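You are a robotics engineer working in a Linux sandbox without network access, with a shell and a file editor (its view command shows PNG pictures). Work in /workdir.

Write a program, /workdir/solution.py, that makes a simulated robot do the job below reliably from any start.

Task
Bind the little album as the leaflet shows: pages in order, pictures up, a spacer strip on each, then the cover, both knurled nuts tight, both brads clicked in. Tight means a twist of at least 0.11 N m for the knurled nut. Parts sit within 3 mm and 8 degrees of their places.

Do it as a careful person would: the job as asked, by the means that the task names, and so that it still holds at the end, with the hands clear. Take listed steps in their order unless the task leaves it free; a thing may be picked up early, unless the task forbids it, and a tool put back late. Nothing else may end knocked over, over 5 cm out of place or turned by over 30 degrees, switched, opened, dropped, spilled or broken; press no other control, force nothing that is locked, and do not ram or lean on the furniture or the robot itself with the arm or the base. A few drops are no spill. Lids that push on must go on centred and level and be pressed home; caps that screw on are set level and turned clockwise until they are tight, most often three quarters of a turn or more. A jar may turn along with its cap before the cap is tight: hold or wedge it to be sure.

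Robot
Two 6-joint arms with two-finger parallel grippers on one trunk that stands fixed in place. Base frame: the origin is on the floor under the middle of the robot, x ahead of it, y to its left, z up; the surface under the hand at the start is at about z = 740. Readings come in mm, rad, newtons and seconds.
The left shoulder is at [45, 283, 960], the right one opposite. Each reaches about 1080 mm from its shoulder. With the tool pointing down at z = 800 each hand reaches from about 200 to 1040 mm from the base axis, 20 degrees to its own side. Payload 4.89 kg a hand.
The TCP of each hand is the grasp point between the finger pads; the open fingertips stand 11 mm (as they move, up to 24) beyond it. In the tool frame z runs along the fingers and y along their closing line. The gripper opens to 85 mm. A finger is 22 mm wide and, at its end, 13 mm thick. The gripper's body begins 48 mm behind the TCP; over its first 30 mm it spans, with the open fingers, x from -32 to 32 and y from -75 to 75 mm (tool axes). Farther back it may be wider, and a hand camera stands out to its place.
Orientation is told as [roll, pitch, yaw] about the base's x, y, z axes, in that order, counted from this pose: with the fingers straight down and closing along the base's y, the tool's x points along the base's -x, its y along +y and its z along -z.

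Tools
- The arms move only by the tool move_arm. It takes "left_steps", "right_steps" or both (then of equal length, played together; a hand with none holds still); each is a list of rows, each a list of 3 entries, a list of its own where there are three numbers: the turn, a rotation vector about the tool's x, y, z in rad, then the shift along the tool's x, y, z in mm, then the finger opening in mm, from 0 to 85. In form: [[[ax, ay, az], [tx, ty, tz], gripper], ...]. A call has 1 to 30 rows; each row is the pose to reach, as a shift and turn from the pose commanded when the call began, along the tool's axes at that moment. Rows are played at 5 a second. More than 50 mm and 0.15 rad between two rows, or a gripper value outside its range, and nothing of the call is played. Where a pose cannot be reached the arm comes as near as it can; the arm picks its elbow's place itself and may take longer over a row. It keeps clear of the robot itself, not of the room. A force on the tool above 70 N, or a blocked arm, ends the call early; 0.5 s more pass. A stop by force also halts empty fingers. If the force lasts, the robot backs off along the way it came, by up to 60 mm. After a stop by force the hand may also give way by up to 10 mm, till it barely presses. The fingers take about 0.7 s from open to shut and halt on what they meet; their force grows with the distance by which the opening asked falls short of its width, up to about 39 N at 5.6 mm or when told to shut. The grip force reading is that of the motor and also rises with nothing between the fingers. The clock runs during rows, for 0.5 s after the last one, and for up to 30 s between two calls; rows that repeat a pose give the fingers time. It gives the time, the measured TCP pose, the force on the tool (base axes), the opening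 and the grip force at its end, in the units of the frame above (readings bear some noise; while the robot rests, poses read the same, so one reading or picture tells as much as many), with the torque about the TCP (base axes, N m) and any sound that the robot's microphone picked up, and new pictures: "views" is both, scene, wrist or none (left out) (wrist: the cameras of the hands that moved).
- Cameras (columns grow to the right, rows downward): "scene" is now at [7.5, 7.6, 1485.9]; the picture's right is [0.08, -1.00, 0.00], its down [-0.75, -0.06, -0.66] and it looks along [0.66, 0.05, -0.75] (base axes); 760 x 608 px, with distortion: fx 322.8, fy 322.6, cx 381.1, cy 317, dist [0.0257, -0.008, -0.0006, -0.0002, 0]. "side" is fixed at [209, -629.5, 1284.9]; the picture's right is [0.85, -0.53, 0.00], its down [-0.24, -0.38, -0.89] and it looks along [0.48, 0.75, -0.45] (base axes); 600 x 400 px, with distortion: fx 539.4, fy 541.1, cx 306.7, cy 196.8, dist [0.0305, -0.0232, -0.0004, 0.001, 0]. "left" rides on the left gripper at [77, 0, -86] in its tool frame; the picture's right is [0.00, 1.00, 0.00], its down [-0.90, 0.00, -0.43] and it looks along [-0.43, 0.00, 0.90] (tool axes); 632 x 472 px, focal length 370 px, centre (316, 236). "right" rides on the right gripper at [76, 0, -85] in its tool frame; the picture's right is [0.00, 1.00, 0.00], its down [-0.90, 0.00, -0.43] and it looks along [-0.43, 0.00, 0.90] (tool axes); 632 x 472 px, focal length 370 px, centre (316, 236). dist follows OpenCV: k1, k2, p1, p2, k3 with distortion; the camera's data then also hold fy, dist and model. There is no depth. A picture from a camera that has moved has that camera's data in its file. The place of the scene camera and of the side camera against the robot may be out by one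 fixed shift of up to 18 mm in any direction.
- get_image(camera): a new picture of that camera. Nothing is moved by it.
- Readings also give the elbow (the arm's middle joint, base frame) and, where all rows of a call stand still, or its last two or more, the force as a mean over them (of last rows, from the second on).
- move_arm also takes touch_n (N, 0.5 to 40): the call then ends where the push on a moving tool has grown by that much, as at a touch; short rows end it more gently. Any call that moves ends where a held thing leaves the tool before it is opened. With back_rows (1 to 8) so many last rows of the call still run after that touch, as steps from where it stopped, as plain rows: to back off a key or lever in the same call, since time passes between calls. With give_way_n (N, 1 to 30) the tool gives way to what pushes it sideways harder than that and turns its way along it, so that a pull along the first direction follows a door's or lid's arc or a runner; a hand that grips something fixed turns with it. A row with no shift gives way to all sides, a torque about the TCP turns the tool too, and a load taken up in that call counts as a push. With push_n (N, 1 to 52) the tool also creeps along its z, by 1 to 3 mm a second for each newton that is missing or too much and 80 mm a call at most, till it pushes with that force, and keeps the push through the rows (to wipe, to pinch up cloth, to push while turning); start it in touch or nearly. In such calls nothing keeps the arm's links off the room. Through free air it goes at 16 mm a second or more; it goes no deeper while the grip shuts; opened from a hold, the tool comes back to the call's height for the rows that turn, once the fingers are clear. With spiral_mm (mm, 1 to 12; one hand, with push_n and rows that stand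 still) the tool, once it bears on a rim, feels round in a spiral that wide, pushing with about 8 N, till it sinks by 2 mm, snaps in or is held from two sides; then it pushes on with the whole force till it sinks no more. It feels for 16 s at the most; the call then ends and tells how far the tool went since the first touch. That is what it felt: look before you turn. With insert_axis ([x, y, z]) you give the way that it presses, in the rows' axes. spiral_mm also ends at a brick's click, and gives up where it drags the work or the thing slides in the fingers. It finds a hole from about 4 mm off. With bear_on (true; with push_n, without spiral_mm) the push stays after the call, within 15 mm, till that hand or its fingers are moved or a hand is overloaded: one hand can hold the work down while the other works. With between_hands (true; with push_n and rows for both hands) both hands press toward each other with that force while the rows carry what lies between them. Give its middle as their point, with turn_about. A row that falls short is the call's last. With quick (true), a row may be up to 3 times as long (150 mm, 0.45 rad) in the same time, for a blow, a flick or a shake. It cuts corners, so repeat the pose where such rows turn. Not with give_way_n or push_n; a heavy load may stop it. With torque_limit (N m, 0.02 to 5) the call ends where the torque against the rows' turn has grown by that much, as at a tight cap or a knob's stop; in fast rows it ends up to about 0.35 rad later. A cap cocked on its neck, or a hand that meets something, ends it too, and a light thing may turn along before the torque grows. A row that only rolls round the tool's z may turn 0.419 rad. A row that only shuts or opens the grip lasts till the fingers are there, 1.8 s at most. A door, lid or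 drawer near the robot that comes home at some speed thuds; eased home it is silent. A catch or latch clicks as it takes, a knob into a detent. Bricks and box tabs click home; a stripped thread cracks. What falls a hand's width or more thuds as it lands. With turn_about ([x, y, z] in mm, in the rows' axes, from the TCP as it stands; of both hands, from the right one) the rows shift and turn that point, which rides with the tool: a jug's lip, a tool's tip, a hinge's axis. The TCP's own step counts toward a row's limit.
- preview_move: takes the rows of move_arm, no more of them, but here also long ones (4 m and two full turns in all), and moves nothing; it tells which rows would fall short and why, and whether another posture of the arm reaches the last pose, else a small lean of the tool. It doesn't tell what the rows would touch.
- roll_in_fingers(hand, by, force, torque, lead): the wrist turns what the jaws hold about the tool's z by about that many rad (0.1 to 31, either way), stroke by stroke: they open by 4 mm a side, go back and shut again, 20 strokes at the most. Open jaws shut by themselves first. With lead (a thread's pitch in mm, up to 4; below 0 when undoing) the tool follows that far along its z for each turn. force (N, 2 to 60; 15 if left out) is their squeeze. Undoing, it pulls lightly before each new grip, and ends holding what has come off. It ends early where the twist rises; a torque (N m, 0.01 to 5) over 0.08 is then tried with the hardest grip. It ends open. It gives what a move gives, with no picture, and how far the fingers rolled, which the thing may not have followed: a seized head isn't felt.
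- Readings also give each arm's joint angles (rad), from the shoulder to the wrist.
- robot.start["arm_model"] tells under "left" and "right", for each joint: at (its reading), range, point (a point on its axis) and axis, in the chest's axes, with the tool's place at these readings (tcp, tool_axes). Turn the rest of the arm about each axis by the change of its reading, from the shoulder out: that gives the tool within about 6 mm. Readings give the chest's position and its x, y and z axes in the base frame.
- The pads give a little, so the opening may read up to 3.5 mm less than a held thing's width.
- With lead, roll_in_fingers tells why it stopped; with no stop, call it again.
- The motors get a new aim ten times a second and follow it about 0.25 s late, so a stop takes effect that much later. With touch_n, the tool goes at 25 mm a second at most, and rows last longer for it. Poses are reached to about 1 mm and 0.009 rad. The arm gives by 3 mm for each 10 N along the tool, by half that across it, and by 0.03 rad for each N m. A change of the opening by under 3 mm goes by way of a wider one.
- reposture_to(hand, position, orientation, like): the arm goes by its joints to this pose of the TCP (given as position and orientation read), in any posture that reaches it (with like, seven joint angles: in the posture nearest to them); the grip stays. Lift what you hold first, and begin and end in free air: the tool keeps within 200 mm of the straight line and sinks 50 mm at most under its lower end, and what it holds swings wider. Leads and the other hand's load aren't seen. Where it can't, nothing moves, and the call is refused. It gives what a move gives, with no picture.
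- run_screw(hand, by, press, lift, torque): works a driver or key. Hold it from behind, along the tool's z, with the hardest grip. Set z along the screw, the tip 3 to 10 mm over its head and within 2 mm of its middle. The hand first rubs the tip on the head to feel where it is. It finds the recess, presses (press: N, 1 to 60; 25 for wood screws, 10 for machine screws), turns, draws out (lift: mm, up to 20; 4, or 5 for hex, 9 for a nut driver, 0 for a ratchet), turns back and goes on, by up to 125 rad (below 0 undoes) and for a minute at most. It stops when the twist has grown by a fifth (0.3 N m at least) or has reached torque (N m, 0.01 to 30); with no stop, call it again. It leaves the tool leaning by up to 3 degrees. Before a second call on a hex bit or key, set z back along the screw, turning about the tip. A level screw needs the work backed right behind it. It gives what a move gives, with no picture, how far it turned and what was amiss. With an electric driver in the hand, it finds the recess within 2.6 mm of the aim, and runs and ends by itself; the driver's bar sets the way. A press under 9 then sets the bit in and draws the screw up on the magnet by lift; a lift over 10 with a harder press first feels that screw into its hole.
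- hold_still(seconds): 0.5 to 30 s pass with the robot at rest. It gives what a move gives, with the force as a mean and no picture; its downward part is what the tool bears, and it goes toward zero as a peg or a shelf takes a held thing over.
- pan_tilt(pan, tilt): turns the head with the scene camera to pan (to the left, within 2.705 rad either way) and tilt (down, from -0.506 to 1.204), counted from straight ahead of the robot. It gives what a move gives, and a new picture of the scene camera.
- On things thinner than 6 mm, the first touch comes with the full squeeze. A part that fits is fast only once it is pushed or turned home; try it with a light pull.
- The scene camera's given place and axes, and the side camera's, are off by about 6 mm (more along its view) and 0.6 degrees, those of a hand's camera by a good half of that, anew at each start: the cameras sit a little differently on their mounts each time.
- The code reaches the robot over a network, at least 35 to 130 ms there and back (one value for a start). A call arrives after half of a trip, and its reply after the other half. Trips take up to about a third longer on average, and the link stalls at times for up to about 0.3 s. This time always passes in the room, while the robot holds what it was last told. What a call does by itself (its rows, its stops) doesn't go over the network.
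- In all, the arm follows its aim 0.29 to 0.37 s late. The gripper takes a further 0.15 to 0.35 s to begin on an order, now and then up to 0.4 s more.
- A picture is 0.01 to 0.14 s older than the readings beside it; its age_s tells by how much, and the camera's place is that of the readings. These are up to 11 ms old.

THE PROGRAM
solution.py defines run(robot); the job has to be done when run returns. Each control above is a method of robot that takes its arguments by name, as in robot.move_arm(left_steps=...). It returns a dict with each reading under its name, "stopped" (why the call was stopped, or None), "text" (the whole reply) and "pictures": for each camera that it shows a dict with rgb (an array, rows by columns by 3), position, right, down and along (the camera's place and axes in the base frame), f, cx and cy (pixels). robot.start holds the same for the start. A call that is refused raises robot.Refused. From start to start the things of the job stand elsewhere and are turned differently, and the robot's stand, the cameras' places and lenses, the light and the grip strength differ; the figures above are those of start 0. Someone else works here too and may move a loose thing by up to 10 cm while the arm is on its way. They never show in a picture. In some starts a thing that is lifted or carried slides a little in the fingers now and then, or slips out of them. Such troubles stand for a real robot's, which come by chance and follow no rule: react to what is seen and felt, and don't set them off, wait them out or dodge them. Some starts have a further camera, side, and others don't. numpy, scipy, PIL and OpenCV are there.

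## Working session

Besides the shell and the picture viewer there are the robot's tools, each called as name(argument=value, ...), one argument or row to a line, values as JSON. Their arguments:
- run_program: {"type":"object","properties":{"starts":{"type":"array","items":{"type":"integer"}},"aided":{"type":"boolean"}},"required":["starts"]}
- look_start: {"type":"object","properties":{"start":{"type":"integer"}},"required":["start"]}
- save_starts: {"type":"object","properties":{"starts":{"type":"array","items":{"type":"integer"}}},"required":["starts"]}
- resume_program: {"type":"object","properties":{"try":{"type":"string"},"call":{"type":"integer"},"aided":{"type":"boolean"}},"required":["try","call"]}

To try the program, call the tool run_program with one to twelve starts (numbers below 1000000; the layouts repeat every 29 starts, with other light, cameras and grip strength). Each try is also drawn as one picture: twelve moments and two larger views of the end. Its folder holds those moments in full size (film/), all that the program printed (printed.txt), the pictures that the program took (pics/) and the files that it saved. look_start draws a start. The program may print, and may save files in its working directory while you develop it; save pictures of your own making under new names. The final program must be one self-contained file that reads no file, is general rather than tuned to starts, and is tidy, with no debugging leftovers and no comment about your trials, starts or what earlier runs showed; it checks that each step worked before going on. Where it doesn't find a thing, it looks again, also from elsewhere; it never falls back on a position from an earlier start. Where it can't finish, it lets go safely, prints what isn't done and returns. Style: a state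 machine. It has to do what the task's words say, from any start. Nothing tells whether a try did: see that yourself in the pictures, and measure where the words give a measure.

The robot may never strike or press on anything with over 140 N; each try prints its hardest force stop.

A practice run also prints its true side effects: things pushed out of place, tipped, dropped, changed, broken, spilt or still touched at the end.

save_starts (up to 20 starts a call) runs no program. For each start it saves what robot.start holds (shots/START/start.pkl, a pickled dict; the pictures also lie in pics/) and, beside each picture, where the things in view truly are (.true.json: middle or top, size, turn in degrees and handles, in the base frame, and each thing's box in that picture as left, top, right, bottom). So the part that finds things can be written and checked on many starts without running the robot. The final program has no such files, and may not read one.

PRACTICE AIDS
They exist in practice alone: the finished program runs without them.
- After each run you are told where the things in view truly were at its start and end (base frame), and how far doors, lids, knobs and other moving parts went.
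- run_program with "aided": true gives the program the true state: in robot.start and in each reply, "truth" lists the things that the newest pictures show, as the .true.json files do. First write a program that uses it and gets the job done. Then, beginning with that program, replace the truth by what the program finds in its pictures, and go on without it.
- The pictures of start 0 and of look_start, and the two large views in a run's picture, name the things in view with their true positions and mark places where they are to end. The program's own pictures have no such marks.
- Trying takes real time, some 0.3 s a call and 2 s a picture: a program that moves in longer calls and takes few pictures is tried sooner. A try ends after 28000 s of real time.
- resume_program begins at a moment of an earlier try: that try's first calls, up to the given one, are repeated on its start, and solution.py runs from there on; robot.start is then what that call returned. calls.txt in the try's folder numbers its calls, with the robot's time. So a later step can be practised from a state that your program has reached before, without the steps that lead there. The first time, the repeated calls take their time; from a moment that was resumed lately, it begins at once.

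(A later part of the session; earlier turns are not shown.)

```bash
cd /workdir && grep -n -i "70 N\|force on\|blocked" runs/030_start62/log.txt | cut -c1-400
```

```text
10:   #8 t24 r n5 g0 {'touch_n': 3} [619.2, -94.8, 778.8] [0.002, 0.0, 1.562] w 0.2 26.8 F [0.1, 0.0, 0.3] Tz 0.0 ['stopped in row 5 (right hand): the force on the tool changed by as much as was asked; the commanded pose now l']
20:   #17 t53 l n5 g0 {'touch_n': 3} [618.1, -95.2, 778.7] [-0.002, 0.0, -1.573] w 0.1 28.8 F [-0.8, 0.8, 0.7] Tz 0.0 ['stopped in row 5 (left hand): the force on the tool changed by as much as was asked; the commanded pose now li']
60:   #37 t118 l n20 g48 {'touch_n': 4} [633.7, -94.5, 774.6] [0.0, 0.0, -1.571] w 56.1 35.5 F [-0.5, 0.8, 0.4] Tz 0.03 ['stopped in row 20 (left hand): the force on the tool changed by as much as was asked; the commanded pose now l']
65:   #41 t128 l n23 g0 {'touch_n': 3} [655.4, -94.0, 781.9] [0.003, 0.0, -1.571] w 0.0 25.4 F [0.1, -0.2, 1.0] Tz -0.02 ['stopped in row 23 (left hand): the force on the tool changed by as much as was asked; the commanded pose now l']
110:   #67 t184 r n18 g8 {'touch_n': 4} [655.2, -95.2, 820.5] [0.0, -0.002, -1.581] w 16.1 25.6 F [1.3, 0.6, -0.6] Tz 0.03 ['stopped in row 8 (right hand): the force on the tool changed by as much as was asked; the commanded pose now l']
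116:   #72 t206 r n22 g0 {'touch_n': 3} [656.2, -94.9, 785.7] [0.002, -0.004, -1.579] w 0.2 27.7 F [-0.1, 0.2, 0.8] Tz -0.03 ['stopped in row 22 (right hand): the force on the tool changed by as much as was asked; the commanded pose now ']
143:   #87 t237 l n18 g48 {'touch_n': 4} [632.6, -94.5, 813.7] [0.0, 0.002, -1.569] w 56.0 35.5 F [0.5, -0.5, 0.7] Tz -0.02 ['stopped in row 9 (left hand): the force on the tool changed by as much as was asked; the commanded pose now li']
149:   #92 t257 l n21 g0 {'touch_n': 3} [656.6, -95.5, 788.6] [-0.002, 0.0, -1.574] w 0.0 26.2 F [-0.6, -0.7, 1.7] Tz 0.03 ['stopped in row 21 (left hand): the force on the tool changed by as much as was asked; the commanded pose now l']
164:   #99 t281 r n5 g0 {'touch_n': 3} [408.8, -113.1, 767.7] [0.0, 0.004, -1.511] w 0.0 26.2 F [0.1, 0.2, 0.2] Tz 0.0 ['stopped in row 5 (right hand): the force on the tool changed by as much as was asked; the commanded pose now l']
179:   #109 t309 l n10 g0 {'touch_n': 4} [410.2, -176.7, 768.0] [0.0, 0.002, -3.049] w 11.8 2.4 F [-0.5, 0.0, 0.9] Tz 0.02 ['stops so far: 1, the hardest at 70 N', 'stopped in row 6 (left hand): the force on the tool passed its limit at 70 N (the readings are from after the ']
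181:   #110 t310 l n2 g0  [410.1, -176.1, 795.0] [0.0, 0.002, -3.049] w 0.0 0.0 F [0.2, 0.7, 0.0] Tz -0.01 ['stops so far: 1, the hardest at 70 N']
182:   #111 t316 l n24 g0  [434.1, 346.3, 968.5] [0.004, 0.0, 0.0] w 0.0 0.1 F [0.0, 0.1, -0.6] Tz 0.01 ['stops so far: 1, the hardest at 70 N']
183:   #112 t319 r n16 g28 {'views': 'wrist'} [344.5, -95.6, 862.2] [-0.002, 0.004, 1.913] w 28.0 0.0 F [0.0, 0.0, -0.2] Tz -0.04 ['stops so far: 1, the hardest at 70 N']
184:   #113 t321 r n4 g28 {'views': 'wrist'} [451.3, -60.4, 863.3] [0.001, 0.004, 1.911] w 28.0 0.1 F [0.6, -0.7, 0.6] Tz 0.01 ['stops so far: 1, the hardest at 70 N']
189:   #114 t330 r n30 g0  [406.8, -106.0, 778.0] [-0.003, -0.001, -1.477] w 0.1 29.1 F [-0.5, -0.5, -0.8] Tz 0.01 ['stops so far: 1, the hardest at 70 N']
190:   #115 t331 r n2 g0  [408.0, -106.3, 778.2] [-0.003, 0.001, -1.477] w 0.1 28.8 F [-0.4, 0.4, -0.2] Tz 0.01 ['stops so far: 1, the hardest at 70 N']
191:   #116 t333 r n5 g0 {'touch_n': 3} [407.6, -107.1, 767.6] [-0.003, -0.001, -1.477] w 0.1 28.9 F [-0.3, 0.4, 0.9] Tz 0.02 ['stops so far: 1, the hardest at 70 N', 'stopped in row 5 (right hand): the force on the tool changed by as much as was asked; the commanded pose now l']
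192:   #117 t337 r n16 g0 {'push_n': 4} [404.4, -77.5, 767.7] [0.0, -0.002, -1.477] w 0.1 26.2 F [-0.3, -0.4, 3.3] Tz 0.0 ['stops so far: 1, the hardest at 70 N']
194:   #118 t338 r n2 g0  [404.7, -77.5, 795.1] [-0.002, 0.0, -1.477] w 0.1 28.8 F [-0.3, 1.0, 0.0] Tz -0.02 ['stops so far: 1, the hardest at 70 N']
195:   #119 t343 r n23 g28 {'views': 'wrist'} [354.7, -42.3, 882.6] [-0.004, 0.0, 1.414] w 28.3 0.0 F [0.8, 0.2, 0.2] Tz 0.0 ['stops so far: 1, the hardest at 70 N']
196:   #120 t345 r n4 g28 {'views': 'wrist'} [463.6, -61.8, 884.0] [-0.002, 0.0, 1.412] w 28.3 0.1 F [0.2, 0.1, -0.4] Tz 0.01 ['stops so far: 1, the hardest at 70 N']
201:   #121 t349 r n4 g22 {'views': 'wrist'} [402.2, -65.9, 797.0] [0.0, 0.004, 1.665] w 21.7 0.1 F [-0.5, 0.4, 0.1] Tz 0.01 ['stops so far: 1, the hardest at 70 N']
203:   #122 t350 r n2 g22  [403.9, -62.8, 796.4] [0.0, 0.004, 1.665] w 21.7 0.1 F [-0.1, 0.0, -0.9] Tz -0.03 ['stops so far: 1, the hardest at 70 N']
204:   #123 t353 r n11 g22 {'touch_n': 3} [404.5, -61.1, 771.1] [0.0, 0.004, 1.665] w 21.7 0.0 F [-1.1, 0.9, 0.6] Tz 0.02 ['stops so far: 1, the hardest at 70 N', 'stopped in row 11 (right hand): the force on the tool changed by as much as was asked; the commanded pose now ']
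206:   #124 t354 r n2 g22  [403.7, -61.2, 795.7] [-0.001, 0.002, 1.665] w 21.7 0.1 F [-0.6, 0.3, -0.3] Tz -0.01 ['stops so far: 1, the hardest at 70 N']
207:   #125 t356 r n4 g28 {'views': 'wrist'} [348.3, -50.2, 854.9] [-0.001, 0.002, 1.665] w 27.9 0.0 F [-0.6, -0.2, -0.2] Tz 0.02 ['stops so far: 1, the hardest at 70 N']
208:   #126 t357 r n4 g28 {'views': 'wrist'} [458.2, -41.1, 853.0] [0.0, 0.004, 1.665] w 27.9 0.1 F [-0.5, 0.1, -0.6] Tz -0.01 ['stops so far: 1, the hardest at 70 N']
213:   #127 t360 r n4 g22 {'views': 'wrist'} [400.9, -54.1, 797.3] [-0.003, 0.101, 1.663] w 22.2 0.1 F [0.5, 0.5, -0.5] Tz -0.01 ['stops so far: 1, the hardest at 70 N']
215:   #128 t362 r n2 g22  [402.1, -54.1, 797.2] [-0.003, 0.099, 1.663] w 22.2 0.1 F [0.0, 0.8, 0.5] Tz -0.03 ['stops so far: 1, the hardest at 70 N']
216:   #129 t364 r n11 g22 {'touch_n': 3} [402.7, -54.0, 765.3] [-0.003, 0.099, 1.663] w 22.2 0.1 F [0.0, -0.1, 0.3] Tz 0.01 ['stops so far: 1, the hardest at 70 N']
217:   #130 t366 r n1 g8  [402.8, -54.1, 765.4] [0.005, 0.099, 1.665] w 16.0 25.5 F [-0.7, -0.3, 0.1] Tz -0.01 ['stops so far: 1, the hardest at 70 N']
219:   #131 t367 r n3 g8  [402.6, -53.4, 798.1] [0.005, 0.099, 1.665] w 16.0 25.3 F [0.2, 0.1, -0.3] Tz -0.01 ['stops so far: 1, the hardest at 70 N']
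220:   #132 t369 r n8 g8 {'views': 'wrist'} [652.6, -71.5, 841.1] [-0.004, 0.103, 1.565] w 16.0 25.0 F [-0.7, -0.2, -1.0] Tz -0.01 ['stops so far: 1, the hardest at 70 N']
223:   #133 t372 r n16 g8 {'touch_n': 4} [653.3, -71.4, 821.7] [-0.004, 0.103, 1.565] w 16.0 24.6 F [1.2, 1.2, 0.6] Tz 0.0 ['stops so far: 1, the hardest at 70 N', 'stopped in row 9 (right hand): the force on the tool changed by as much as was asked; the commanded pose now l']
224:   #134 t378 r n5 g8 {'push_n': 6, 'insert_axis': [-0.0998, -0.0, 0.995], 'spiral_mm': 3} [652.3, -72.4, 792.9] [0.007, 0.096, 1.567] w 16.0 26.2 F [-0.7, -0.6, 2.8] Tz -0.03 ['the right tool went since the first touch: [-1.0, -1.1, -28.7]', 'stops so far: 1, the hardest at 70 N', 'stopped in row 5 (right hand): it sank and bears again, or is held from two sides; the commanded pose is now t']
225:   #135 t379 r n1 g24  [652.5, -72.4, 792.8] [0.009, 0.096, 1.567] w 23.9 0.1 F [0.6, 0.3, 2.2] Tz -0.03 ['stops so far: 1, the hardest at 70 N']
227:   #136 t381 r n4 g24  [652.0, -73.2, 839.7] [0.007, 0.096, 1.567] w 23.9 0.0 F [-0.4, 0.7, -0.4] Tz 0.0 ['stops so far: 1, the hardest at 70 N']
228:   #137 t382 r n3 g0  [656.9, -94.3, 844.9] [-0.005, 0.005, 1.567] w 0.0 28.7 F [-0.3, 0.8, -0.5] Tz -0.01 ['stops so far: 1, the hardest at 70 N']
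229:   #138 t387 r n19 g0 {'touch_n': 3} [655.8, -94.8, 792.5] [-0.005, 0.005, 1.567] w 0.0 25.9 F [-0.1, 0.2, 1.3] Tz -0.04 ['stops so far: 1, the hardest at 70 N', 'stopped in row 19 (right hand): the force on the tool changed by as much as was asked; the commanded pose now ']
230:   #139 t388 r n2 g0  [655.9, -94.2, 813.7] [-0.005, 0.005, 1.567] w 0.0 28.7 F [0.9, -0.3, -0.1] Tz 0.01 ['stops so far: 1, the hardest at 70 N']
231:   #140 t389 r n4 g28 {'views': 'wrist'} [654.6, -60.7, 868.1] [0.0, 0.003, 1.567] w 28.1 0.1 F [0.3, 0.3, -0.7] Tz -0.01 ['stops so far: 1, the hardest at 70 N']
236:   #141 t393 r n15 g28  [430.1, -532.9, 969.2] [0.002, -0.003, -0.007] w 28.1 0.0 F [-0.8, -0.5, -0.3] Tz 0.04 ['stops so far: 1, the hardest at 70 N']
237:   #142 t396 l n13 g28 {'views': 'wrist'} [756.5, 25.0, 876.5] [0.002, 0.002, -1.574] w 28.1 0.0 F [0.7, 0.9, 0.4] Tz -0.03 ['stops so far: 1, the hardest at 70 N']
238:   #143 t398 l n4 g28 {'views': 'wrist'} [647.1, 27.5, 879.4] [0.003, 0.0, -1.573] w 28.1 0.0 F [0.1, 0.1, -0.3] Tz -0.02 ['stops so far: 1, the hardest at 70 N']
243:   #144 t404 l n4 g68 {'views': 'wrist'} [704.3, 58.8, 803.6] [0.002, 0.0, -1.573] w 68.1 0.0 F [1.2, 1.0, 0.0] Tz 0.01 ['stops so far: 1, the hardest at 70 N']
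245:   #145 t407 l n10 g68 {'touch_n': 3} [704.4, 60.5, 776.7] [0.002, 0.0, -1.573] w 68.1 0.1 F [0.2, 0.2, 0.1] Tz -0.02 ['stops so far: 1, the hardest at 70 N']
246:   #146 t408 l n2 g68  [704.1, 58.0, 775.9] [0.002, 0.0, -1.573] w 68.1 0.1 F [-0.2, 0.1, 0.5] Tz 0.03 ['stops so far: 1, the hardest at 70 N']
247:   #147 t410 l n1 g48  [704.1, 58.0, 775.8] [-0.007, 0.002, -1.564] w 56.2 35.2 F [0.5, -0.4, -0.2] Tz 0.0 ['stops so far: 1, the hardest at 70 N']
249:   #148 t411 l n3 g48  [703.8, 58.7, 808.6] [-0.007, 0.002, -1.564] w 56.2 35.2 F [-0.6, 0.1, 0.1] Tz 0.01 ['stops so far: 1, the hardest at 70 N']
250:   #149 t413 l n6 g48 {'views': 'wrist'} [632.7, -94.5, 832.1] [-0.004, 0.002, -1.572] w 56.2 35.0 F [0.2, 1.0, -0.1] Tz 0.02 ['stops so far: 1, the hardest at 70 N']
253:   #150 t415 l n16 g48 {'touch_n': 4} [633.8, -94.4, 824.9] [-0.004, 0.002, -1.572] w 56.2 35.6 F [0.2, -1.3, 0.9] Tz -0.02 ['stops so far: 1, the hardest at 70 N', 'stopped in row 5 (left hand): the force on the tool changed by as much as was asked; the commanded pose now li']
254:   #151 t421 l n5 g48 {'push_n': 6, 'spiral_mm': 3} [632.8, -94.7, 785.9] [0.002, 0.002, -1.572] w 56.2 35.1 F [-0.3, 0.3, 1.3] Tz -0.02 ['the left tool went since the first touch: [-1.1, -0.3, -38.7]', 'stops so far: 1, the hardest at 70 N', 'stopped in row 5 (left hand): it sank and bears again, or is held from two sides; the commanded pose is now th']
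255:   #152 t422 l n1 g64  [632.9, -94.6, 785.9] [0.002, 0.002, -1.572] w 63.9 0.1 F [0.4, 0.3, 0.0] Tz 0.01 ['stops so far: 1, the hardest at 70 N']
257:   #153 t423 l n2 g64  [632.6, -93.8, 807.3] [0.002, 0.002, -1.572] w 63.9 0.0 F [0.6, -0.1, -0.3] Tz -0.01 ['stops so far: 1, the hardest at 70 N']
258:   #154 t425 l n3 g0  [656.5, -95.6, 845.8] [0.0, 0.004, -1.572] w 0.0 19.5 F [-0.3, -1.1, 0.6] Tz 0.03 ['stops so far: 1, the hardest at 70 N']
259:   #155 t429 l n18 g0 {'touch_n': 3} [656.1, -96.0, 795.4] [0.0, 0.002, -1.572] w 0.0 25.9 F [-0.3, -0.7, 0.9] Tz 0.01 ['stops so far: 1, the hardest at 70 N', 'stopped in row 18 (left hand): the force on the tool changed by as much as was asked; the commanded pose now l']
260:   #156 t430 l n2 g0  [655.2, -94.9, 813.5] [0.0, 0.004, -1.572] w 0.0 19.1 F [-0.5, -0.4, 0.4] Tz -0.01 ['stops so far: 1, the hardest at 70 N']
261:   #157 t432 l n4 g28 {'views': 'wrist'} [629.2, -126.5, 879.9] [0.0, 0.004, -1.572] w 28.1 0.1 F [0.1, 0.6, 0.3] Tz 0.0 ['stops so far: 1, the hardest at 70 N']
266:   #158 t436 l n14 g28  [429.9, 346.7, 971.5] [0.002, 0.004, 0.0] w 28.1 0.0 F [-1.4, -0.3, 0.0] Tz -0.02 ['stops so far: 1, the hardest at 70 N']
267:   #159 t439 r n12 g28 {'views': 'wrist'} [672.7, -415.1, 868.2] [0.005, 0.0, -1.366] w 28.1 0.1 F [0.4, 0.2, 0.0] Tz 0.0 ['stops so far: 1, the hardest at 70 N']
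268:   #160 t440 r n4 g28 {'views': 'wrist'} [565.2, -437.9, 866.6] [0.005, 0.0, -1.366] w 28.1 0.0 F [0.1, -0.6, -0.4] Tz 0.02 ['stops so far: 1, the hardest at 70 N']
273:   #161 t445 r n4 g28 {'views': 'wrist'} [615.9, -396.3, 801.1] [-0.002, 0.0, -1.339] w 28.1 0.0 F [0.1, 0.2, 0.1] Tz 0.01 ['stops so far: 1, the hardest at 70 N']
275:   #162 t446 r n2 g28  [613.8, -397.3, 801.1] [-0.002, 0.0, -1.339] w 28.1 0.0 F [-0.1, 0.5, 0.5] Tz 0.0 ['stops so far: 1, the hardest at 70 N']
276:   #163 t449 r n10 g28 {'touch_n': 3} [613.5, -398.0, 773.2] [-0.002, 0.0, -1.339] w 28.1 0.0 F [0.4, -0.3, -0.5] Tz 0.03 ['stops so far: 1, the hardest at 70 N']
277:   #164 t450 r n2 g28  [613.5, -397.1, 773.1] [-0.002, 0.0, -1.339] w 28.1 0.1 F [0.3, 1.1, 1.1] Tz -0.02 ['stops so far: 1, the hardest at 70 N']
278:   #165 t452 r n1 g8  [613.4, -397.1, 773.6] [0.007, -0.002, -1.339] w 16.0 25.4 F [-0.3, 1.4, 1.4] Tz 0.01 ['stops so far: 1, the hardest at 70 N']
280:   #166 t453 r n2 g8  [612.7, -395.8, 796.9] [0.002, 0.0, -1.338] w 16.0 25.1 F [-0.4, -0.3, 0.2] Tz 0.02 ['stops so far: 1, the hardest at 70 N']
281:   #167 t455 r n9 g8 {'views': 'wrist'} [651.6, -96.7, 839.4] [0.002, 0.004, -1.572] w 16.0 25.4 F [-0.4, 0.5, 0.7] Tz 0.0 ['stops so far: 1, the hardest at 70 N']
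283:   #168 t457 r n2 g8  [653.3, -94.6, 839.7] [0.002, -0.005, -1.581] w 16.0 25.6 F [0.0, -0.2, -0.1] Tz -0.01 ['stops so far: 1, the hardest at 70 N']
285:   #169 t460 r n13 g8 {'touch_n': 4} [654.0, -94.2, 800.0] [0.002, -0.005, -1.581] w 16.0 25.3 F [0.0, 0.0, 0.1] Tz 0.0 ['stops so far: 1, the hardest at 70 N']
286:   #170 t462 r n1 g24  [653.9, -94.2, 800.0] [0.002, -0.005, -1.581] w 23.7 0.0 F [0.2, 0.3, -0.3] Tz -0.02 ['stops so far: 1, the hardest at 70 N']
288:   #171 t462 r n1 g24  [653.9, -94.4, 807.3] [0.002, -0.005, -1.581] w 23.7 0.0 F [0.1, 0.3, -0.3] Tz 0.01 ['stops so far: 1, the hardest at 70 N']
289:   #172 t464 r n3 g0  [655.9, -95.7, 845.6] [0.002, -0.005, -1.581] w 0.0 28.3 F [0.1, -0.9, -0.4] Tz 0.0 ['stops so far: 1, the hardest at 70 N']
290:   #173 t468 r n17 g0 {'touch_n': 3} [656.0, -93.6, 799.2] [0.002, -0.005, -1.581] w 0.0 27.6 F [-0.2, 0.7, -0.2] Tz 0.03 ['stops so far: 1, the hardest at 70 N', 'stopped in row 17 (right hand): the force on the tool changed by as much as was asked; the commanded pose now ']
291:   #174 t469 r n2 g0  [657.1, -93.8, 814.2] [0.002, -0.005, -1.581] w 0.0 27.5 F [-0.5, 0.8, 0.2] Tz 0.02 ['stops so far: 1, the hardest at 70 N']
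292:   #175 t470 r n4 g28 {'views': 'wrist'} [653.4, -128.6, 875.1] [0.002, 0.003, -1.583] w 27.8 0.1 F [-0.5, -0.6, 0.1] Tz -0.03 ['stops so far: 1, the hardest at 70 N']
297:   #176 t474 r n13 g28  [428.8, -532.2, 968.5] [0.002, -0.002, -0.005] w 27.8 0.1 F [-0.3, 0.5, 0.4] Tz 0.01 ['stops so far: 1, the hardest at 70 N']
298:   #177 t477 l n13 g28 {'views': 'wrist'} [549.8, 173.3, 880.0] [0.0, 0.004, -1.574] w 28.1 0.0 F [0.1, 0.2, 0.9] Tz 0.02 ['stops so far: 1, the hardest at 70 N']
299:   #178 t479 l n4 g28 {'views': 'wrist'} [441.0, 173.7, 880.2] [0.002, 0.003, -1.572] w 28.1 0.1 F [0.2, -0.3, 0.2] Tz 0.01 ['stops so far: 1, the hardest at 70 N']
304:   #179 t485 l n4 g68 {'views': 'wrist'} [498.0, 200.9, 804.5] [0.0, 0.002, -1.572] w 68.4 0.0 F [-0.4, -0.4, 0.2] Tz 0.0 ['stops so far: 1, the hardest at 70 N']
306:   #180 t487 l n10 g68 {'touch_n': 3} [497.8, 201.8, 776.0] [0.0, 0.003, -1.572] w 68.4 0.0 F [0.5, 0.7, -0.1] Tz 0.0 ['stops so far: 1, the hardest at 70 N']
307:   #181 t488 l n2 g68  [497.6, 201.1, 776.2] [0.0, 0.003, -1.572] w 68.4 0.1 F [-0.2, -0.3, 0.7] Tz 0.01 ['stops so far: 1, the hardest at 70 N']
< truncated lines 83-294 >
...r n1 g31  [652.1, -58.3, 822.9] [-0.002, 0.0, -2.496] w 31.2 0.0 F [-0.3, 1.2, 0.2] Tz 0.01 ['stops so far: 1, the hardest at 70 N']
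636:   #394 t958 r n15 g31  [652.8, -57.9, 823.5] [0.003, -0.002, -3.077] w 31.2 0.1 F [1.2, 0.1, 0.2] Tz 0.0 ['stops so far: 1, the hardest at 70 N']
637:   #395 t959 r n1 g14  [652.8, -57.9, 823.6] [0.003, -0.002, -3.079] w 23.0 35.4 F [0.5, -0.2, 0.4] Tz -0.02 ['stops so far: 1, the hardest at 70 N']
638:   #396 t963 r n15 g14 {'torque_limit': 0.07} [653.3, -57.9, 822.5] [-0.002, 0.0, -2.496] w 23.0 35.1 F [0.6, 0.2, -0.7] Tz 0.02 ['stops so far: 1, the hardest at 70 N']
640:   #397 t964 r n1 g31  [652.2, -57.6, 822.8] [-0.002, 0.0, -2.496] w 30.9 0.1 F [0.2, -0.4, 0.0] Tz -0.01 ['stops so far: 1, the hardest at 70 N']
641:   #398 t968 r n15 g31  [652.9, -57.5, 822.2] [0.003, -0.004, -3.077] w 30.9 0.0 F [0.5, -0.3, -1.3] Tz -0.03 ['stops so far: 1, the hardest at 70 N']
642:   #399 t969 r n2 g31  [653.8, -57.6, 823.1] [0.003, -0.002, -3.08] w 30.9 0.2 F [-0.2, -0.4, 0.0] Tz -0.01 ['stops so far: 1, the hardest at 70 N']
643:   #400 t970 r n2 g31  [652.7, -57.5, 824.1] [-0.005, -0.002, -3.081] w 30.9 0.1 F [-0.4, -0.4, 0.2] Tz -0.01 ['stops so far: 1, the hardest at 70 N']
644:   #401 t972 r n1 g14  [652.8, -57.5, 824.2] [-0.005, -0.002, -3.081] w 22.2 35.0 F [0.2, 0.3, -0.3] Tz -0.02 ['stops so far: 1, the hardest at 70 N']
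645:   #402 t976 r n15 g14 {'torque_limit': 0.07} [652.3, -58.1, 823.6] [0.0, 0.003, -2.499] w 22.2 35.3 F [0.7, 3.1, 1.7] Tz 0.02 ['stops so far: 1, the hardest at 70 N']
647:   #403 t978 r n1 g31  [652.3, -58.0, 823.5] [0.0, 0.003, -2.499] w 31.1 0.1 F [-0.3, -0.9, 0.0] Tz 0.02 ['stops so far: 1, the hardest at 70 N']
648:   #404 t981 r n15 g31  [652.1, -58.5, 822.9] [-0.002, -0.002, -3.079] w 31.8 0.0 F [-0.7, 0.6, 0.1] Tz 0.03 ['stops so far: 1, the hardest at 70 N']
649:   #405 t982 r n2 g31  [652.8, -58.9, 824.3] [-0.002, -0.002, -3.082] w 31.8 0.1 F [-0.3, -1.0, -0.2] Tz 0.03 ['stops so far: 1, the hardest at 70 N']
650:   #406 t983 r n2 g31  [652.9, -57.8, 822.9] [0.0, 0.005, -3.075] w 31.2 0.1 F [0.0, -0.2, 0.2] Tz -0.01 ['stops so far: 1, the hardest at 70 N']
651:   #407 t985 r n1 g14  [653.0, -57.9, 823.0] [0.0, 0.005, -3.075] w 21.0 34.7 F [0.4, -0.6, -0.6] Tz 0.03 ['stops so far: 1, the hardest at 70 N']
652:   #408 t989 r n15 g14 {'torque_limit': 0.07} [654.0, -57.7, 822.8] [0.002, 0.002, -2.496] w 21.0 35.0 F [0.1, 0.6, -0.6] Tz 0.02 ['stops so far: 1, the hardest at 70 N']
654:   #409 t990 r n1 g31  [654.0, -57.6, 822.8] [0.002, 0.002, -2.494] w 31.8 0.2 F [0.5, -0.6, 0.4] Tz 0.01 ['stops so far: 1, the hardest at 70 N']
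655:   #410 t994 r n15 g31  [652.9, -57.7, 822.5] [-0.004, 0.004, -3.077] w 31.8 0.0 F [0.4, -0.6, -0.5] Tz 0.02 ['stops so far: 1, the hardest at 70 N']
656:   #411 t995 r n2 g31  [653.3, -57.0, 823.6] [-0.002, 0.002, -3.077] w 31.8 0.1 F [-0.3, -0.5, -0.3] Tz 0.0 ['stops so far: 1, the hardest at 70 N']
657:   #412 t996 r n2 g31  [653.1, -58.0, 823.5] [0.007, 0.0, -3.077] w 31.8 0.1 F [0.2, -0.1, -0.3] Tz -0.02 ['stops so far: 1, the hardest at 70 N']
658:   #413 t998 r n1 g14  [653.1, -58.0, 823.5] [0.007, 0.0, -3.079] w 23.0 35.1 F [-0.7, -0.7, -0.9] Tz 0.01 ['stops so far: 1, the hardest at 70 N']
659:   #414 t1002 r n15 g14 {'torque_limit': 0.07} [653.3, -58.1, 822.7] [0.0, -0.002, -2.499] w 22.3 34.6 F [-0.2, -1.1, 2.6] Tz -0.02 ['stops so far: 1, the hardest at 70 N']
661:   #415 t1003 r n1 g31  [653.2, -58.1, 822.4] [0.0, -0.002, -2.494] w 31.5 0.1 F [-0.2, 0.6, 0.5] Tz -0.03 ['stops so far: 1, the hardest at 70 N']
662:   #416 t1006 r n15 g31  [653.2, -58.5, 823.5] [0.002, 0.002, -3.079] w 31.5 0.1 F [-0.5, 0.4, -0.4] Tz -0.04 ['stops so far: 1, the hardest at 70 N']
663:   #417 t1008 r n1 g14  [653.1, -58.3, 823.4] [0.002, 0.002, -3.08] w 23.3 30.2 F [0.6, 2.7, -0.1] Tz -0.02 ['stops so far: 1, the hardest at 70 N']
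664:   #418 t1011 r n15 g14 {'torque_limit': 0.07} [653.4, -58.4, 822.6] [-0.002, -0.004, -2.496] w 23.3 30.4 F [-2.3, 0.1, 2.6] Tz 0.03 ['stops so far: 1, the hardest at 70 N']
666:   #419 t1013 r n1 g31  [653.1, -59.5, 821.5] [0.004, 0.003, -2.496] w 31.2 0.0 F [-0.6, -0.5, -0.3] Tz -0.05 ['stops so far: 1, the hardest at 70 N']
667:   #420 t1016 r n15 g31  [653.8, -58.8, 821.8] [0.0, -0.002, -3.077] w 31.2 0.1 F [-0.5, -0.2, 0.4] Tz 0.02 ['stops so far: 1, the hardest at 70 N']
668:   #421 t1017 r n2 g31  [652.7, -58.6, 823.8] [0.0, 0.0, -3.079] w 31.2 0.1 F [-0.5, -0.3, 0.3] Tz -0.01 ['stops so far: 1, the hardest at 70 N']
669:   #422 t1018 r n2 g31  [652.8, -57.4, 823.9] [0.0, -0.002, -3.079] w 31.2 0.1 F [0.0, 0.4, -1.2] Tz 0.0 ['stops so far: 1, the hardest at 70 N']
670:   #423 t1020 r n1 g14  [652.9, -57.5, 824.0] [0.0, -0.002, -3.079] w 22.4 34.4 F [0.7, -0.4, 0.3] Tz 0.04 ['stops so far: 1, the hardest at 70 N']
671:   #424 t1022 r n15 g14 {'torque_limit': 0.07} [653.0, -57.1, 823.8] [0.0, -0.002, 1.337] w 21.7 32.7 F [-0.1, -0.3, -0.2] Tz -0.13 ['stops so far: 1, the hardest at 70 N', 'stopped in row 7 (right hand): the torque grew by the amount asked; the commanded pose is now the measured one']
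673:   #425 t1024 r n1 g31  [653.0, -57.1, 823.8] [0.0, -0.002, 1.342] w 31.9 0.1 F [0.2, -0.8, -0.7] Tz -0.01 ['stops so far: 1, the hardest at 70 N']
674:   #426 t1025 r n1 g31  [653.0, -57.1, 823.8] [0.002, -0.002, 1.363] w 31.9 0.1 F [-0.1, 0.4, 0.9] Tz 0.03 ['stops so far: 1, the hardest at 70 N']
675:   #427 t1026 r n2 g31  [653.0, -57.1, 823.8] [0.0, -0.002, 1.363] w 31.9 0.1 F [0.6, 0.7, 0.4] Tz -0.01 ['stops so far: 1, the hardest at 70 N']
676:   #428 t1027 r n2 g31  [652.8, -58.4, 823.6] [0.0, -0.002, 1.363] w 31.9 0.0 F [0.6, 0.0, -0.3] Tz -0.01 ['stops so far: 1, the hardest at 70 N']
677:   #429 t1028 r n1 g0  [652.8, -58.4, 823.6] [0.0, -0.002, 1.355] w 21.1 35.8 F [-0.5, 0.0, -0.2] Tz 0.02 ['stops so far: 1, the hardest at 70 N']
678:   #430 t1032 r n25 g0 {'torque_limit': 0.22} [653.5, -58.6, 823.8] [0.002, 0.002, 0.976] w 21.1 35.3 F [-0.7, 0.2, 0.6] Tz -0.08 ['stops so far: 1, the hardest at 70 N', 'stopped in row 8 (right hand): the torque grew by the amount asked; the commanded pose is now the measured one']
680:   #431 t1034 r n1 g31  [653.6, -58.6, 823.8] [0.003, 0.002, 0.979] w 31.6 0.0 F [-0.1, -0.4, -0.4] Tz -0.01 ['stops so far: 1, the hardest at 70 N']
681:   #432 t1035 r n1 g31  [653.6, -58.6, 823.9] [0.003, 0.002, 1.363] w 31.6 0.1 F [-0.3, 0.0, -0.4] Tz -0.03 ['stops so far: 1, the hardest at 70 N']
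682:   #433 t1036 r n2 g31  [653.6, -58.6, 823.9] [0.004, 0.002, 1.359] w 31.6 0.0 F [-0.1, -0.1, -0.2] Tz -0.03 ['stops so far: 1, the hardest at 70 N']
683:   #434 t1037 r n2 g31  [652.6, -57.5, 823.7] [0.004, 0.002, 1.359] w 31.6 0.0 F [0.1, 1.1, 0.2] Tz 0.0 ['stops so far: 1, the hardest at 70 N']
684:   #435 t1038 r n1 g0  [652.7, -57.7, 823.1] [0.002, 0.002, 1.359] w 23.2 35.7 F [0.1, 0.0, 0.0] Tz 0.01 ['stops so far: 1, the hardest at 70 N']
685:   #436 t1040 r n25 g0 {'torque_limit': 0.22} [652.7, -57.4, 823.1] [0.002, 0.0, 1.288] w 22.9 36.0 F [-0.5, 0.6, -0.2] Tz -0.2 ['stops so far: 1, the hardest at 70 N', 'stopped in row 3 (right hand): the torque grew by the amount asked; the commanded pose is now the measured one']
687:   #437 t1041 r n1 g31  [652.7, -57.5, 823.1] [0.002, 0.002, 1.295] w 30.9 0.2 F [-0.6, -0.6, 0.3] Tz -0.01 ['stops so far: 1, the hardest at 70 N']
689:   #438 t1042 r n2 g31  [652.8, -57.1, 838.7] [0.002, 0.0, 1.295] w 30.9 0.1 F [0.0, -0.1, 0.1] Tz -0.02 ['stops so far: 1, the hardest at 70 N']
690:   #439 t1043 r n4 g0  [653.2, -58.1, 845.2] [0.002, 0.0, 1.565] w 0.0 29.3 F [0.4, 0.2, 0.0] Tz 0.02 ['stops so far: 1, the hardest at 70 N']
691:   #440 t1046 r n7 g0 {'touch_n': 3} [653.2, -58.2, 831.3] [0.002, 0.0, 1.565] w 0.0 29.4 F [0.1, -0.2, 0.4] Tz -0.02 ['stops so far: 1, the hardest at 70 N', 'stopped in row 7 (right hand): the force on the tool changed by as much as was asked; the commanded pose now l']
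692:   #441 t1046 r n1 g0  [653.3, -58.2, 839.6] [0.002, 0.0, 1.565] w 0.0 29.1 F [0.2, -0.5, 0.5] Tz 0.0 ['stops so far: 1, the hardest at 70 N']
693:   #442 t1048 r n4 g28 {'views': 'wrist'} [653.4, -23.8, 903.9] [0.002, 0.0, 1.565] w 28.1 0.1 F [0.3, 0.3, 0.9] Tz -0.01 ['stops so far: 1, the hardest at 70 N']
698:   #443 t1051 r n13 g28 {'views': 'wrist'} [794.3, -302.0, 885.9] [0.002, -0.002, 0.002] w 28.1 0.1 F [-0.1, 0.4, 0.4] Tz 0.01 ['stops so far: 1, the hardest at 70 N']
699:   #444 t1053 r n6 g28 {'views': 'wrist'} [793.9, -410.6, 860.3] [0.0, -0.002, -0.005] w 28.1 0.1 F [-0.4, -0.4, -0.1] Tz 0.0 ['stops so far: 1, the hardest at 70 N']
704:   #445 t1058 r n1 g28  [793.4, -410.6, 871.3] [0.002, -0.002, -0.005] w 28.1 0.2 F [0.2, 0.6, -0.2] Tz 0.02 ['stops so far: 1, the hardest at 70 N']
705:   #446 t1060 r n6 g31 {'views': 'wrist'} [759.1, -354.5, 833.9] [0.0, -0.002, 0.543] w 30.7 0.0 F [0.5, 0.1, -0.5] Tz -0.01 ['stops so far: 1, the hardest at 70 N']
707:   #447 t1061 r n2 g31  [756.8, -355.1, 834.9] [0.0, -0.002, 0.541] w 30.7 0.1 F [0.5, -0.3, 1.7] Tz 0.01 ['stops so far: 1, the hardest at 70 N']
708:   #448 t1066 r n19 g31 {'touch_n': 3} [756.4, -355.1, 780.8] [0.0, -0.002, 0.541] w 30.7 0.0 F [-0.2, -0.2, 0.2] Tz 0.04 ['stops so far: 1, the hardest at 70 N']
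709:   #449 t1067 r n1 g11  [756.4, -355.1, 780.7] [0.0, -0.002, 0.541] w 18.5 35.9 F [-0.3, 0.1, -0.5] Tz 0.01 ['stops so far: 1, the hardest at 70 N']
711:   #450 t1069 r n3 g11  [756.2, -355.4, 823.2] [0.0, -0.002, 0.541] w 18.5 35.3 F [-0.3, 1.2, -1.0] Tz 0.01 ['stops so far: 1, the hardest at 70 N']
712:   #451 t1071 r n8 g11 {'views': 'wrist'} [617.7, -133.7, 846.4] [0.0, 0.003, 0.52] w 18.5 35.8 F [-0.1, -0.3, -0.1] Tz 0.03 ['stops so far: 1, the hardest at 70 N']
714:   #452 t1072 r n2 g11  [618.8, -135.1, 845.7] [-0.002, 0.003, 0.52] w 18.5 35.9 F [0.5, 0.3, -0.5] Tz 0.01 ['stops so far: 1, the hardest at 70 N']
716:   #453 t1075 r n9 g11 {'touch_n': 4} [619.3, -134.7, 822.2] [0.0, 0.003, 0.52] w 18.5 35.2 F [-0.5, 0.4, 0.5] Tz 0.02 ['stops so far: 1, the hardest at 70 N', 'stopped in row 9 (right hand): the force on the tool changed by as much as was asked; the commanded pose now l']
717:   #454 t1077 r n5 g11 {'push_n': 10, 'spiral_mm': 3} [619.4, -134.6, 822.0] [-0.001, -0.002, 0.515] w 18.5 36.1 F [0.0, 0.3, 2.0] Tz -0.01 ['the right tool went since the first touch: [0.0, 0.2, 0.0]', 'heard: snap', 'stops so far: 1, the hardest at 70 N', 'stopped in row 5 (right hand): it sank and bears again, or is held from two sides; the commanded pose is now t']
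719:   #455 t1078 r n1 g27  [619.4, -134.6, 822.0] [-0.001, 0.0, 0.515] w 27.3 0.0 F [-0.1, 0.2, 0.7] Tz 0.03 ['stops so far: 1, the hardest at 70 N']
721:   #456 t1079 r n2 g27  [619.4, -135.1, 838.6] [-0.001, -0.002, 0.515] w 27.3 0.0 F [-0.1, -1.0, -0.1] Tz -0.01 ['stops so far: 1, the hardest at 70 N']
722:   #457 t1082 r n9 g0  [619.1, -135.4, 845.8] [-0.002, -0.001, 1.566] w 0.0 28.0 F [0.0, 0.0, 0.7] Tz 0.01 ['stops so far: 1, the hardest at 70 N']
723:   #458 t1084 r n7 g0 {'touch_n': 3} [618.9, -135.4, 830.1] [-0.002, -0.001, 1.566] w 0.0 26.0 F [-0.1, 0.3, 1.0] Tz -0.02 ['stops so far: 1, the hardest at 70 N', 'stopped in row 7 (right hand): the force on the tool changed by as much as was asked; the commanded pose now l']
724:   #459 t1085 r n1 g0  [618.7, -135.2, 838.3] [-0.002, -0.001, 1.566] w 0.0 27.9 F [0.0, -0.8, -0.4] Tz 0.01 ['stops so far: 1, the hardest at 70 N']
725:   #460 t1086 r n4 g28 {'views': 'wrist'} [618.6, -101.5, 904.6] [-0.002, -0.001, 1.566] w 28.1 0.1 F [0.6, -0.7, 0.0] Tz -0.01 ['stops so far: 1, the hardest at 70 N']
730:   #461 t1090 r n13 g28 {'views': 'wrist'} [492.1, -373.9, 844.8] [0.002, -0.003, -0.004] w 28.1 0.1 F [1.0, 0.8, 0.7] Tz 0.01 ['stops so far: 1, the hardest at 70 N']
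731:   #462 t1092 r n4 g28 {'views': 'wrist'} [491.5, -484.1, 844.8] [0.002, -0.003, -0.002] w 28.1 0.1 F [-0.4, 0.8, -0.1] Tz 0.0 ['stops so far: 1, the hardest at 70 N']
736:   #463 t1098 r n7 g31 {'views': 'wrist'} [452.7, -427.4, 808.1] [-0.005, -0.003, -0.754] w 30.6 0.2 F [-0.1, 0.5, 0.1] Tz 0.04 ['stops so far: 1, the hardest at 70 N']
738:   #464 t1099 r n2 g31  [453.0, -426.1, 808.3] [0.003, 0.002, -0.763] w 30.6 0.0 F [0.5, -0.4, -0.1] Tz 0.01 ['stops so far: 1, the hardest at 70 N']
739:   #465 t1102 r n10 g31 {'touch_n': 3} [452.9, -425.0, 779.9] [0.003, 0.002, -0.763] w 30.6 0.2 F [0.4, 1.2, 0.7] Tz 0.03 ['stops so far: 1, the hardest at 70 N']
740:   #466 t1103 r n2 g31  [452.7, -426.1, 780.6] [0.003, 0.002, -0.763] w 30.6 0.0 F [-0.6, -0.2, 0.1] Tz 0.02 ['stops so far: 1, the hardest at 70 N']
741:   #467 t1105 r n1 g11  [452.7, -426.1, 780.5] [0.002, 0.002, -0.763] w 17.8 35.7 F [0.9, 0.7, -0.7] Tz 0.02 ['stops so far: 1, the hardest at 70 N']
743:   #468 t1106 r n2 g11  [452.4, -426.7, 804.0] [0.003, 0.002, -0.763] w 17.8 35.6 F [-0.1, 0.1, 0.4] Tz 0.01 ['stops so far: 1, the hardest at 70 N']
744:   #469 t1109 r n12 g11 {'views': 'wrist'} [622.2, -51.3, 846.9] [0.004, 0.002, -0.531] w 17.8 36.1 F [0.3, -0.5, -0.2] Tz -0.02 ['stops so far: 1, the hardest at 70 N']
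746:   #470 t1110 r n2 g11  [618.9, -53.2, 846.1] [0.004, 0.002, -0.531] w 17.8 36.1 F [-0.2, 0.5, -0.4] Tz -0.01 ['stops so far: 1, the hardest at 70 N']
747:   #471 t1112 r n2 g11  [618.1, -53.3, 844.8] [-0.005, -0.002, -0.531] w 17.8 36.1 F [-0.4, -0.1, -1.0] Tz 0.04 ['stops so far: 1, the hardest at 70 N']
749:   #472 t1114 r n9 g11 {'touch_n': 4} [618.0, -52.7, 821.8] [-0.002, 0.0, -0.53] w 17.8 36.0 F [0.5, -1.4, 0.8] Tz -0.01 ['heard: snap', 'stops so far: 1, the hardest at 70 N', 'stopped in row 9 (right hand): the force on the tool changed by as much as was asked; the commanded pose now l']
751:   #473 t1116 r n1 g27  [617.9, -53.1, 821.8] [-0.004, 0.0, -0.53] w 27.4 0.1 F [-0.6, 0.2, -1.1] Tz -0.02 ['stops so far: 1, the hardest at 70 N']
753:   #474 t1116 r n2 g27  [618.6, -53.9, 839.1] [-0.002, 0.0, -0.53] w 27.4 0.0 F [-0.1, -0.8, -0.5] Tz 0.01 ['stops so far: 1, the hardest at 70 N']
754:   #475 t1119 r n9 g0  [617.6, -52.5, 845.5] [-0.004, 0.0, -1.576] w 0.0 27.8 F [0.4, 0.2, -0.2] Tz 0.01 ['stops so far: 1, the hardest at 70 N']
755:   #476 t1121 r n7 g0 {'touch_n': 3} [618.6, -52.4, 830.0] [-0.004, -0.002, -1.574] w 0.0 28.0 F [-0.1, 1.2, 0.1] Tz 0.02 ['stops so far: 1, the hardest at 70 N', 'stopped in row 7 (right hand): the force on the tool changed by as much as was asked; the commanded pose now l']
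756:   #477 t1122 r n1 g0  [618.6, -52.7, 839.6] [-0.004, -0.002, -1.574] w 0.0 28.4 F [1.0, 0.2, 1.3] Tz 0.06 ['stops so far: 1, the hardest at 70 N']
757:   #478 t1124 r n4 g28 {'views': 'wrist'} [618.5, -86.2, 902.0] [-0.004, 0.0, -1.574] w 28.1 0.1 F [0.3, -0.3, -0.3] Tz -0.01 ['stops so far: 1, the hardest at 70 N']
762:   #479 t1127 r n14 g28  [429.5, -531.5, 970.6] [-0.002, 0.002, -0.005] w 28.1 0.1 F [-0.5, -1.0, 0.0] Tz 0.01 ['stops so far: 1, the hardest at 70 N']
```

```bash
cd /workdir && sed -n 156,181p runs/030_start62/log.txt | cut -c1-420; echo; grep -n "seen\|shove\|plan \|SHOVE" runs/030_start67/log.txt | tail -32 | cut -c1-160
```

```text
   #95 t264 l n15 g28  [431.6, 344.5, 966.9] [0.0, 0.0, -0.004] w 27.9 0.1 F [0.3, -0.4, 0.7] Tz 0.01 
   #96 t267 r n14 g28 {'views': 'wrist'} [354.7, -84.6, 851.4] [-0.007, 0.007, 1.669] w 28.0 0.0 F [-0.7, 0.4, -0.2] Tz -0.03 
   #97 t269 r n4 g28 {'views': 'wrist'} [469.6, -75.9, 853.7] [0.003, 0.004, 1.667] w 28.0 0.0 F [-0.6, -0.5, -0.6] Tz -0.01 
 * seen spacer strip at [-219.2   -18.69   -7.  ] yaw 0.06 tilt 0.00 level True agr 0.92
PLAN spacer strip #98
 * shove True [-223.19  -18.93   19.2 ] [-1.51  0.    0.  ] [-229.78  -26.81   19.2 ]
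SHOVE spacer strip #98
   #98 t279 r n28 g0  [410.0, -112.3, 777.7] [0.0, 0.004, -1.511] w 0.0 29.1 F [-0.3, -0.1, 0.1] Tz 0.02 
   #99 t281 r n5 g0 {'touch_n': 3} [408.8, -113.1, 767.7] [0.0, 0.004, -1.511] w 0.0 26.2 F [0.1, 0.2, 0.2] Tz 0.0 ['stopped in row 5 (right hand): the force on the tool changed by as much as was asked; the commanded pose now l']
   #100 t283 r n6 g0 {'push_n': 4} [403.1, -120.0, 767.7] [0.002, 0.002, -1.421] w 0.0 25.8 F [-0.5, 1.7, 3.9] Tz 0.0 
FIND spacer strip #101
   #101 t284 r n2 g0  [402.5, -122.1, 794.9] [0.0, 0.0, -1.421] w 0.0 29.1 F [0.8, -0.6, -1.1] Tz -0.01 
   #102 t289 r n24 g28 {'views': 'wrist'} [350.2, -94.4, 873.3] [0.002, 0.0, 1.626] w 28.0 0.1 F [0.2, 0.8, 0.2] Tz -0.01 
   #103 t291 r n4 g28 {'views': 'wrist'} [462.7, -87.3, 873.3] [0.002, 0.0, 1.625] w 28.0 0.0 F [0.1, 0.8, 1.1] Tz -0.02 
 * seen spacer strip at [-224.24  -25.17   -7.  ] yaw 0.10 tilt 0.00 level True agr 0.91
PLAN spacer strip #104
 * shove False [-221.43  -96.22   16.1 ] [-3.05  0.    0.  ] [-225.26  -56.41   16.1 ]
SHOVE spacer strip #104
   #104 t298 r n14 g28  [428.6, -535.0, 967.1] [-0.004, 0.001, -0.005] w 28.0 0.0 F [0.6, 0.0, -0.1] Tz -0.04 
   #105 t304 l n27 g0  [410.3, -191.1, 779.7] [0.005, -0.003, -3.049] w 0.0 29.2 F [-0.6, 0.2, -0.4] Tz 0.04 
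   #106 t305 l n2 g0  [410.1, -191.2, 777.7] [-0.001, 0.007, -3.049] w 0.0 28.2 F [0.1, 1.2, -0.4] Tz -0.02 
   #107 t306 l n5 g0 {'touch_n': 3} [411.0, -192.5, 765.0] [-0.001, 0.007, -3.049] w 0.0 29.0 F [-0.2, 1.4, 0.2] Tz -0.02 
   #108 t307 l n2 g0  [411.4, -190.7, 765.1] [-0.004, -0.002, -3.049] w 0.0 29.1 F [0.4, 0.1, -0.6] Tz -0.01 
   #109 t309 l n10 g0 {'touch_n': 4} [410.2, -176.7, 768.0] [0.0, 0.002, -3.049] w 11.8 2.4 F [-0.5, 0.0, 0.9] Tz 0.02 ['stops so far: 1, the hardest at 70 N', 'stopped in row 6 (left hand): the force on the tool passed its limit at 70 N (the readings are from after the ']
FIND spacer strip #110
   #110 t310 l n2 g0  [410.1, -176.1, 795.0] [0.0, 0.002, -3.049] w 0.0 0.0 F [0.2, 0.7, 0.0] Tz -0.01 ['stops so far: 1, the hardest at 70 N']

109: * seen yellow page at [-135.49  151.39   10.6 ] yaw 0.00 tilt 0.00 level True agr 0.95
111: * plan left at [-135.49  151.39   26.8 ] ang [-1.57  0.    0.  ] w 56.0 open 68.0 cost 0.4 -> seat [ 0.   0.  14.1] yaw 0.00 tilt 0.00
144: * seen spacer strip at [  52.67 -178.4     2.  ] yaw 0.03 tilt 0.00 level True agr 0.96
146: * plan right at [  52.67 -178.4    24.44] ang [1.6 0.  0. ] w 16.0 open 28.0 cost 0.4 -> seat [20.   0.  17.5] yaw 0.00 tilt 0.00
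174: * seen blue page at [ 70.46 152.83  10.6 ] yaw 0.00 tilt 0.00 level True agr 0.95
176: * plan left at [ 70.46 152.83  26.8 ] ang [-1.57  0.    0.  ] w 56.0 open 68.0 cost 0.4 -> seat [ 0.   0.  21.1] yaw 0.00 tilt 0.00
209: * seen spacer strip at [ -49.03 -254.98    3.62] yaw 0.02 tilt 0.20 level False agr 0.96
211: * plan right at [ -49.51 -224.81   24.5 ] ang [ 1.59 -0.01 -0.  ] w 16.5 open 28.5 cost 4.1 -> ASIDE [ -10.   -250.      3.56] yaw 1.05 tilt 0.20
227: * seen spacer strip at [  -9.47 -249.75    2.  ] yaw 1.04 tilt 0.00 level True agr 0.97
229: * plan right at [  -9.47 -249.75   24.44] ang [-0.53  0.    0.  ] w 16.0 open 28.0 cost 0.5 -> seat [20.   0.  24.5] yaw 0.00 tilt 0.00
259: * seen green page at [-136.51  294.     10.6 ] yaw 0.00 tilt 0.00 level True agr 0.96
261: * plan left at [-136.51  294.     26.8 ] ang [1.57 0.   0.  ] w 56.0 open 68.0 cost 0.4 -> seat [ 0.   0.  28.1] yaw 0.00 tilt 0.00
292: * seen spacer strip at [ 138.61 -292.82   -7.  ] yaw 0.05 tilt 0.00 level True agr 0.88
294: * shove True [ 139.85 -317.78   19.2 ] [-1.52  0.    0.  ] [ 171.72 -335.46   19.2 ]
295:SHOVE spacer strip #179
305: * seen spacer strip at [ 163.03 -310.23   -7.06] yaw 0.29 tilt 0.62 level False agr 0.90
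307: * shove True [ 170.12 -334.2    19.14] [1.86 0.   0.  ] [ 196.47 -348.54   19.14]
308:SHOVE spacer strip #187
318: * seen spacer strip at [ 190.39 -324.09   -6.83] yaw 0.29 tilt 0.86 level False agr 0.92
320: * shove True [ 190.39 -324.09   19.37] [1.86 0.   0.  ] [ 216.82 -338.28   19.37]
321:SHOVE spacer strip #195
330: * seen spacer strip at [ 216.01 -336.79   -6.54] yaw 0.28 tilt 0.76 level False agr 0.92
332: * shove True [ 216.01 -336.79   19.66] [1.86 0.   0.  ] [ 224.43 -365.58   19.66]
333:SHOVE spacer strip #202
343: * seen spacer strip at [ 225.54 -365.77   -7.97] yaw 0.32 tilt 0.80 level False agr 0.93
345: * shove True [ 225.54 -365.77   18.23] [1.89 0.   0.  ] [ 235.09 -394.21   18.23]
346:SHOVE spacer strip #210
354: * seen spacer strip at [ 235.23 -393.36   -6.04] yaw 0.32 tilt 0.71 level False agr 0.90
356: * shove True [ 231.43 -394.62   20.16] [-1.25  0.    0.  ] [ 240.84 -423.1    20.16]
357:SHOVE spacer strip #216
365: * seen spacer strip at [ 244.34 -420.24   -7.  ] yaw 0.33 tilt 0.00 level True agr 0.88
367: * plan right at [ 242.06 -413.62   15.44] ang [-1.24  0.    0.  ] w 16.0 open 28.0 cost 1.2 -> seat [20.   0.  31.5] yaw 0.00 tilt 0.00
```

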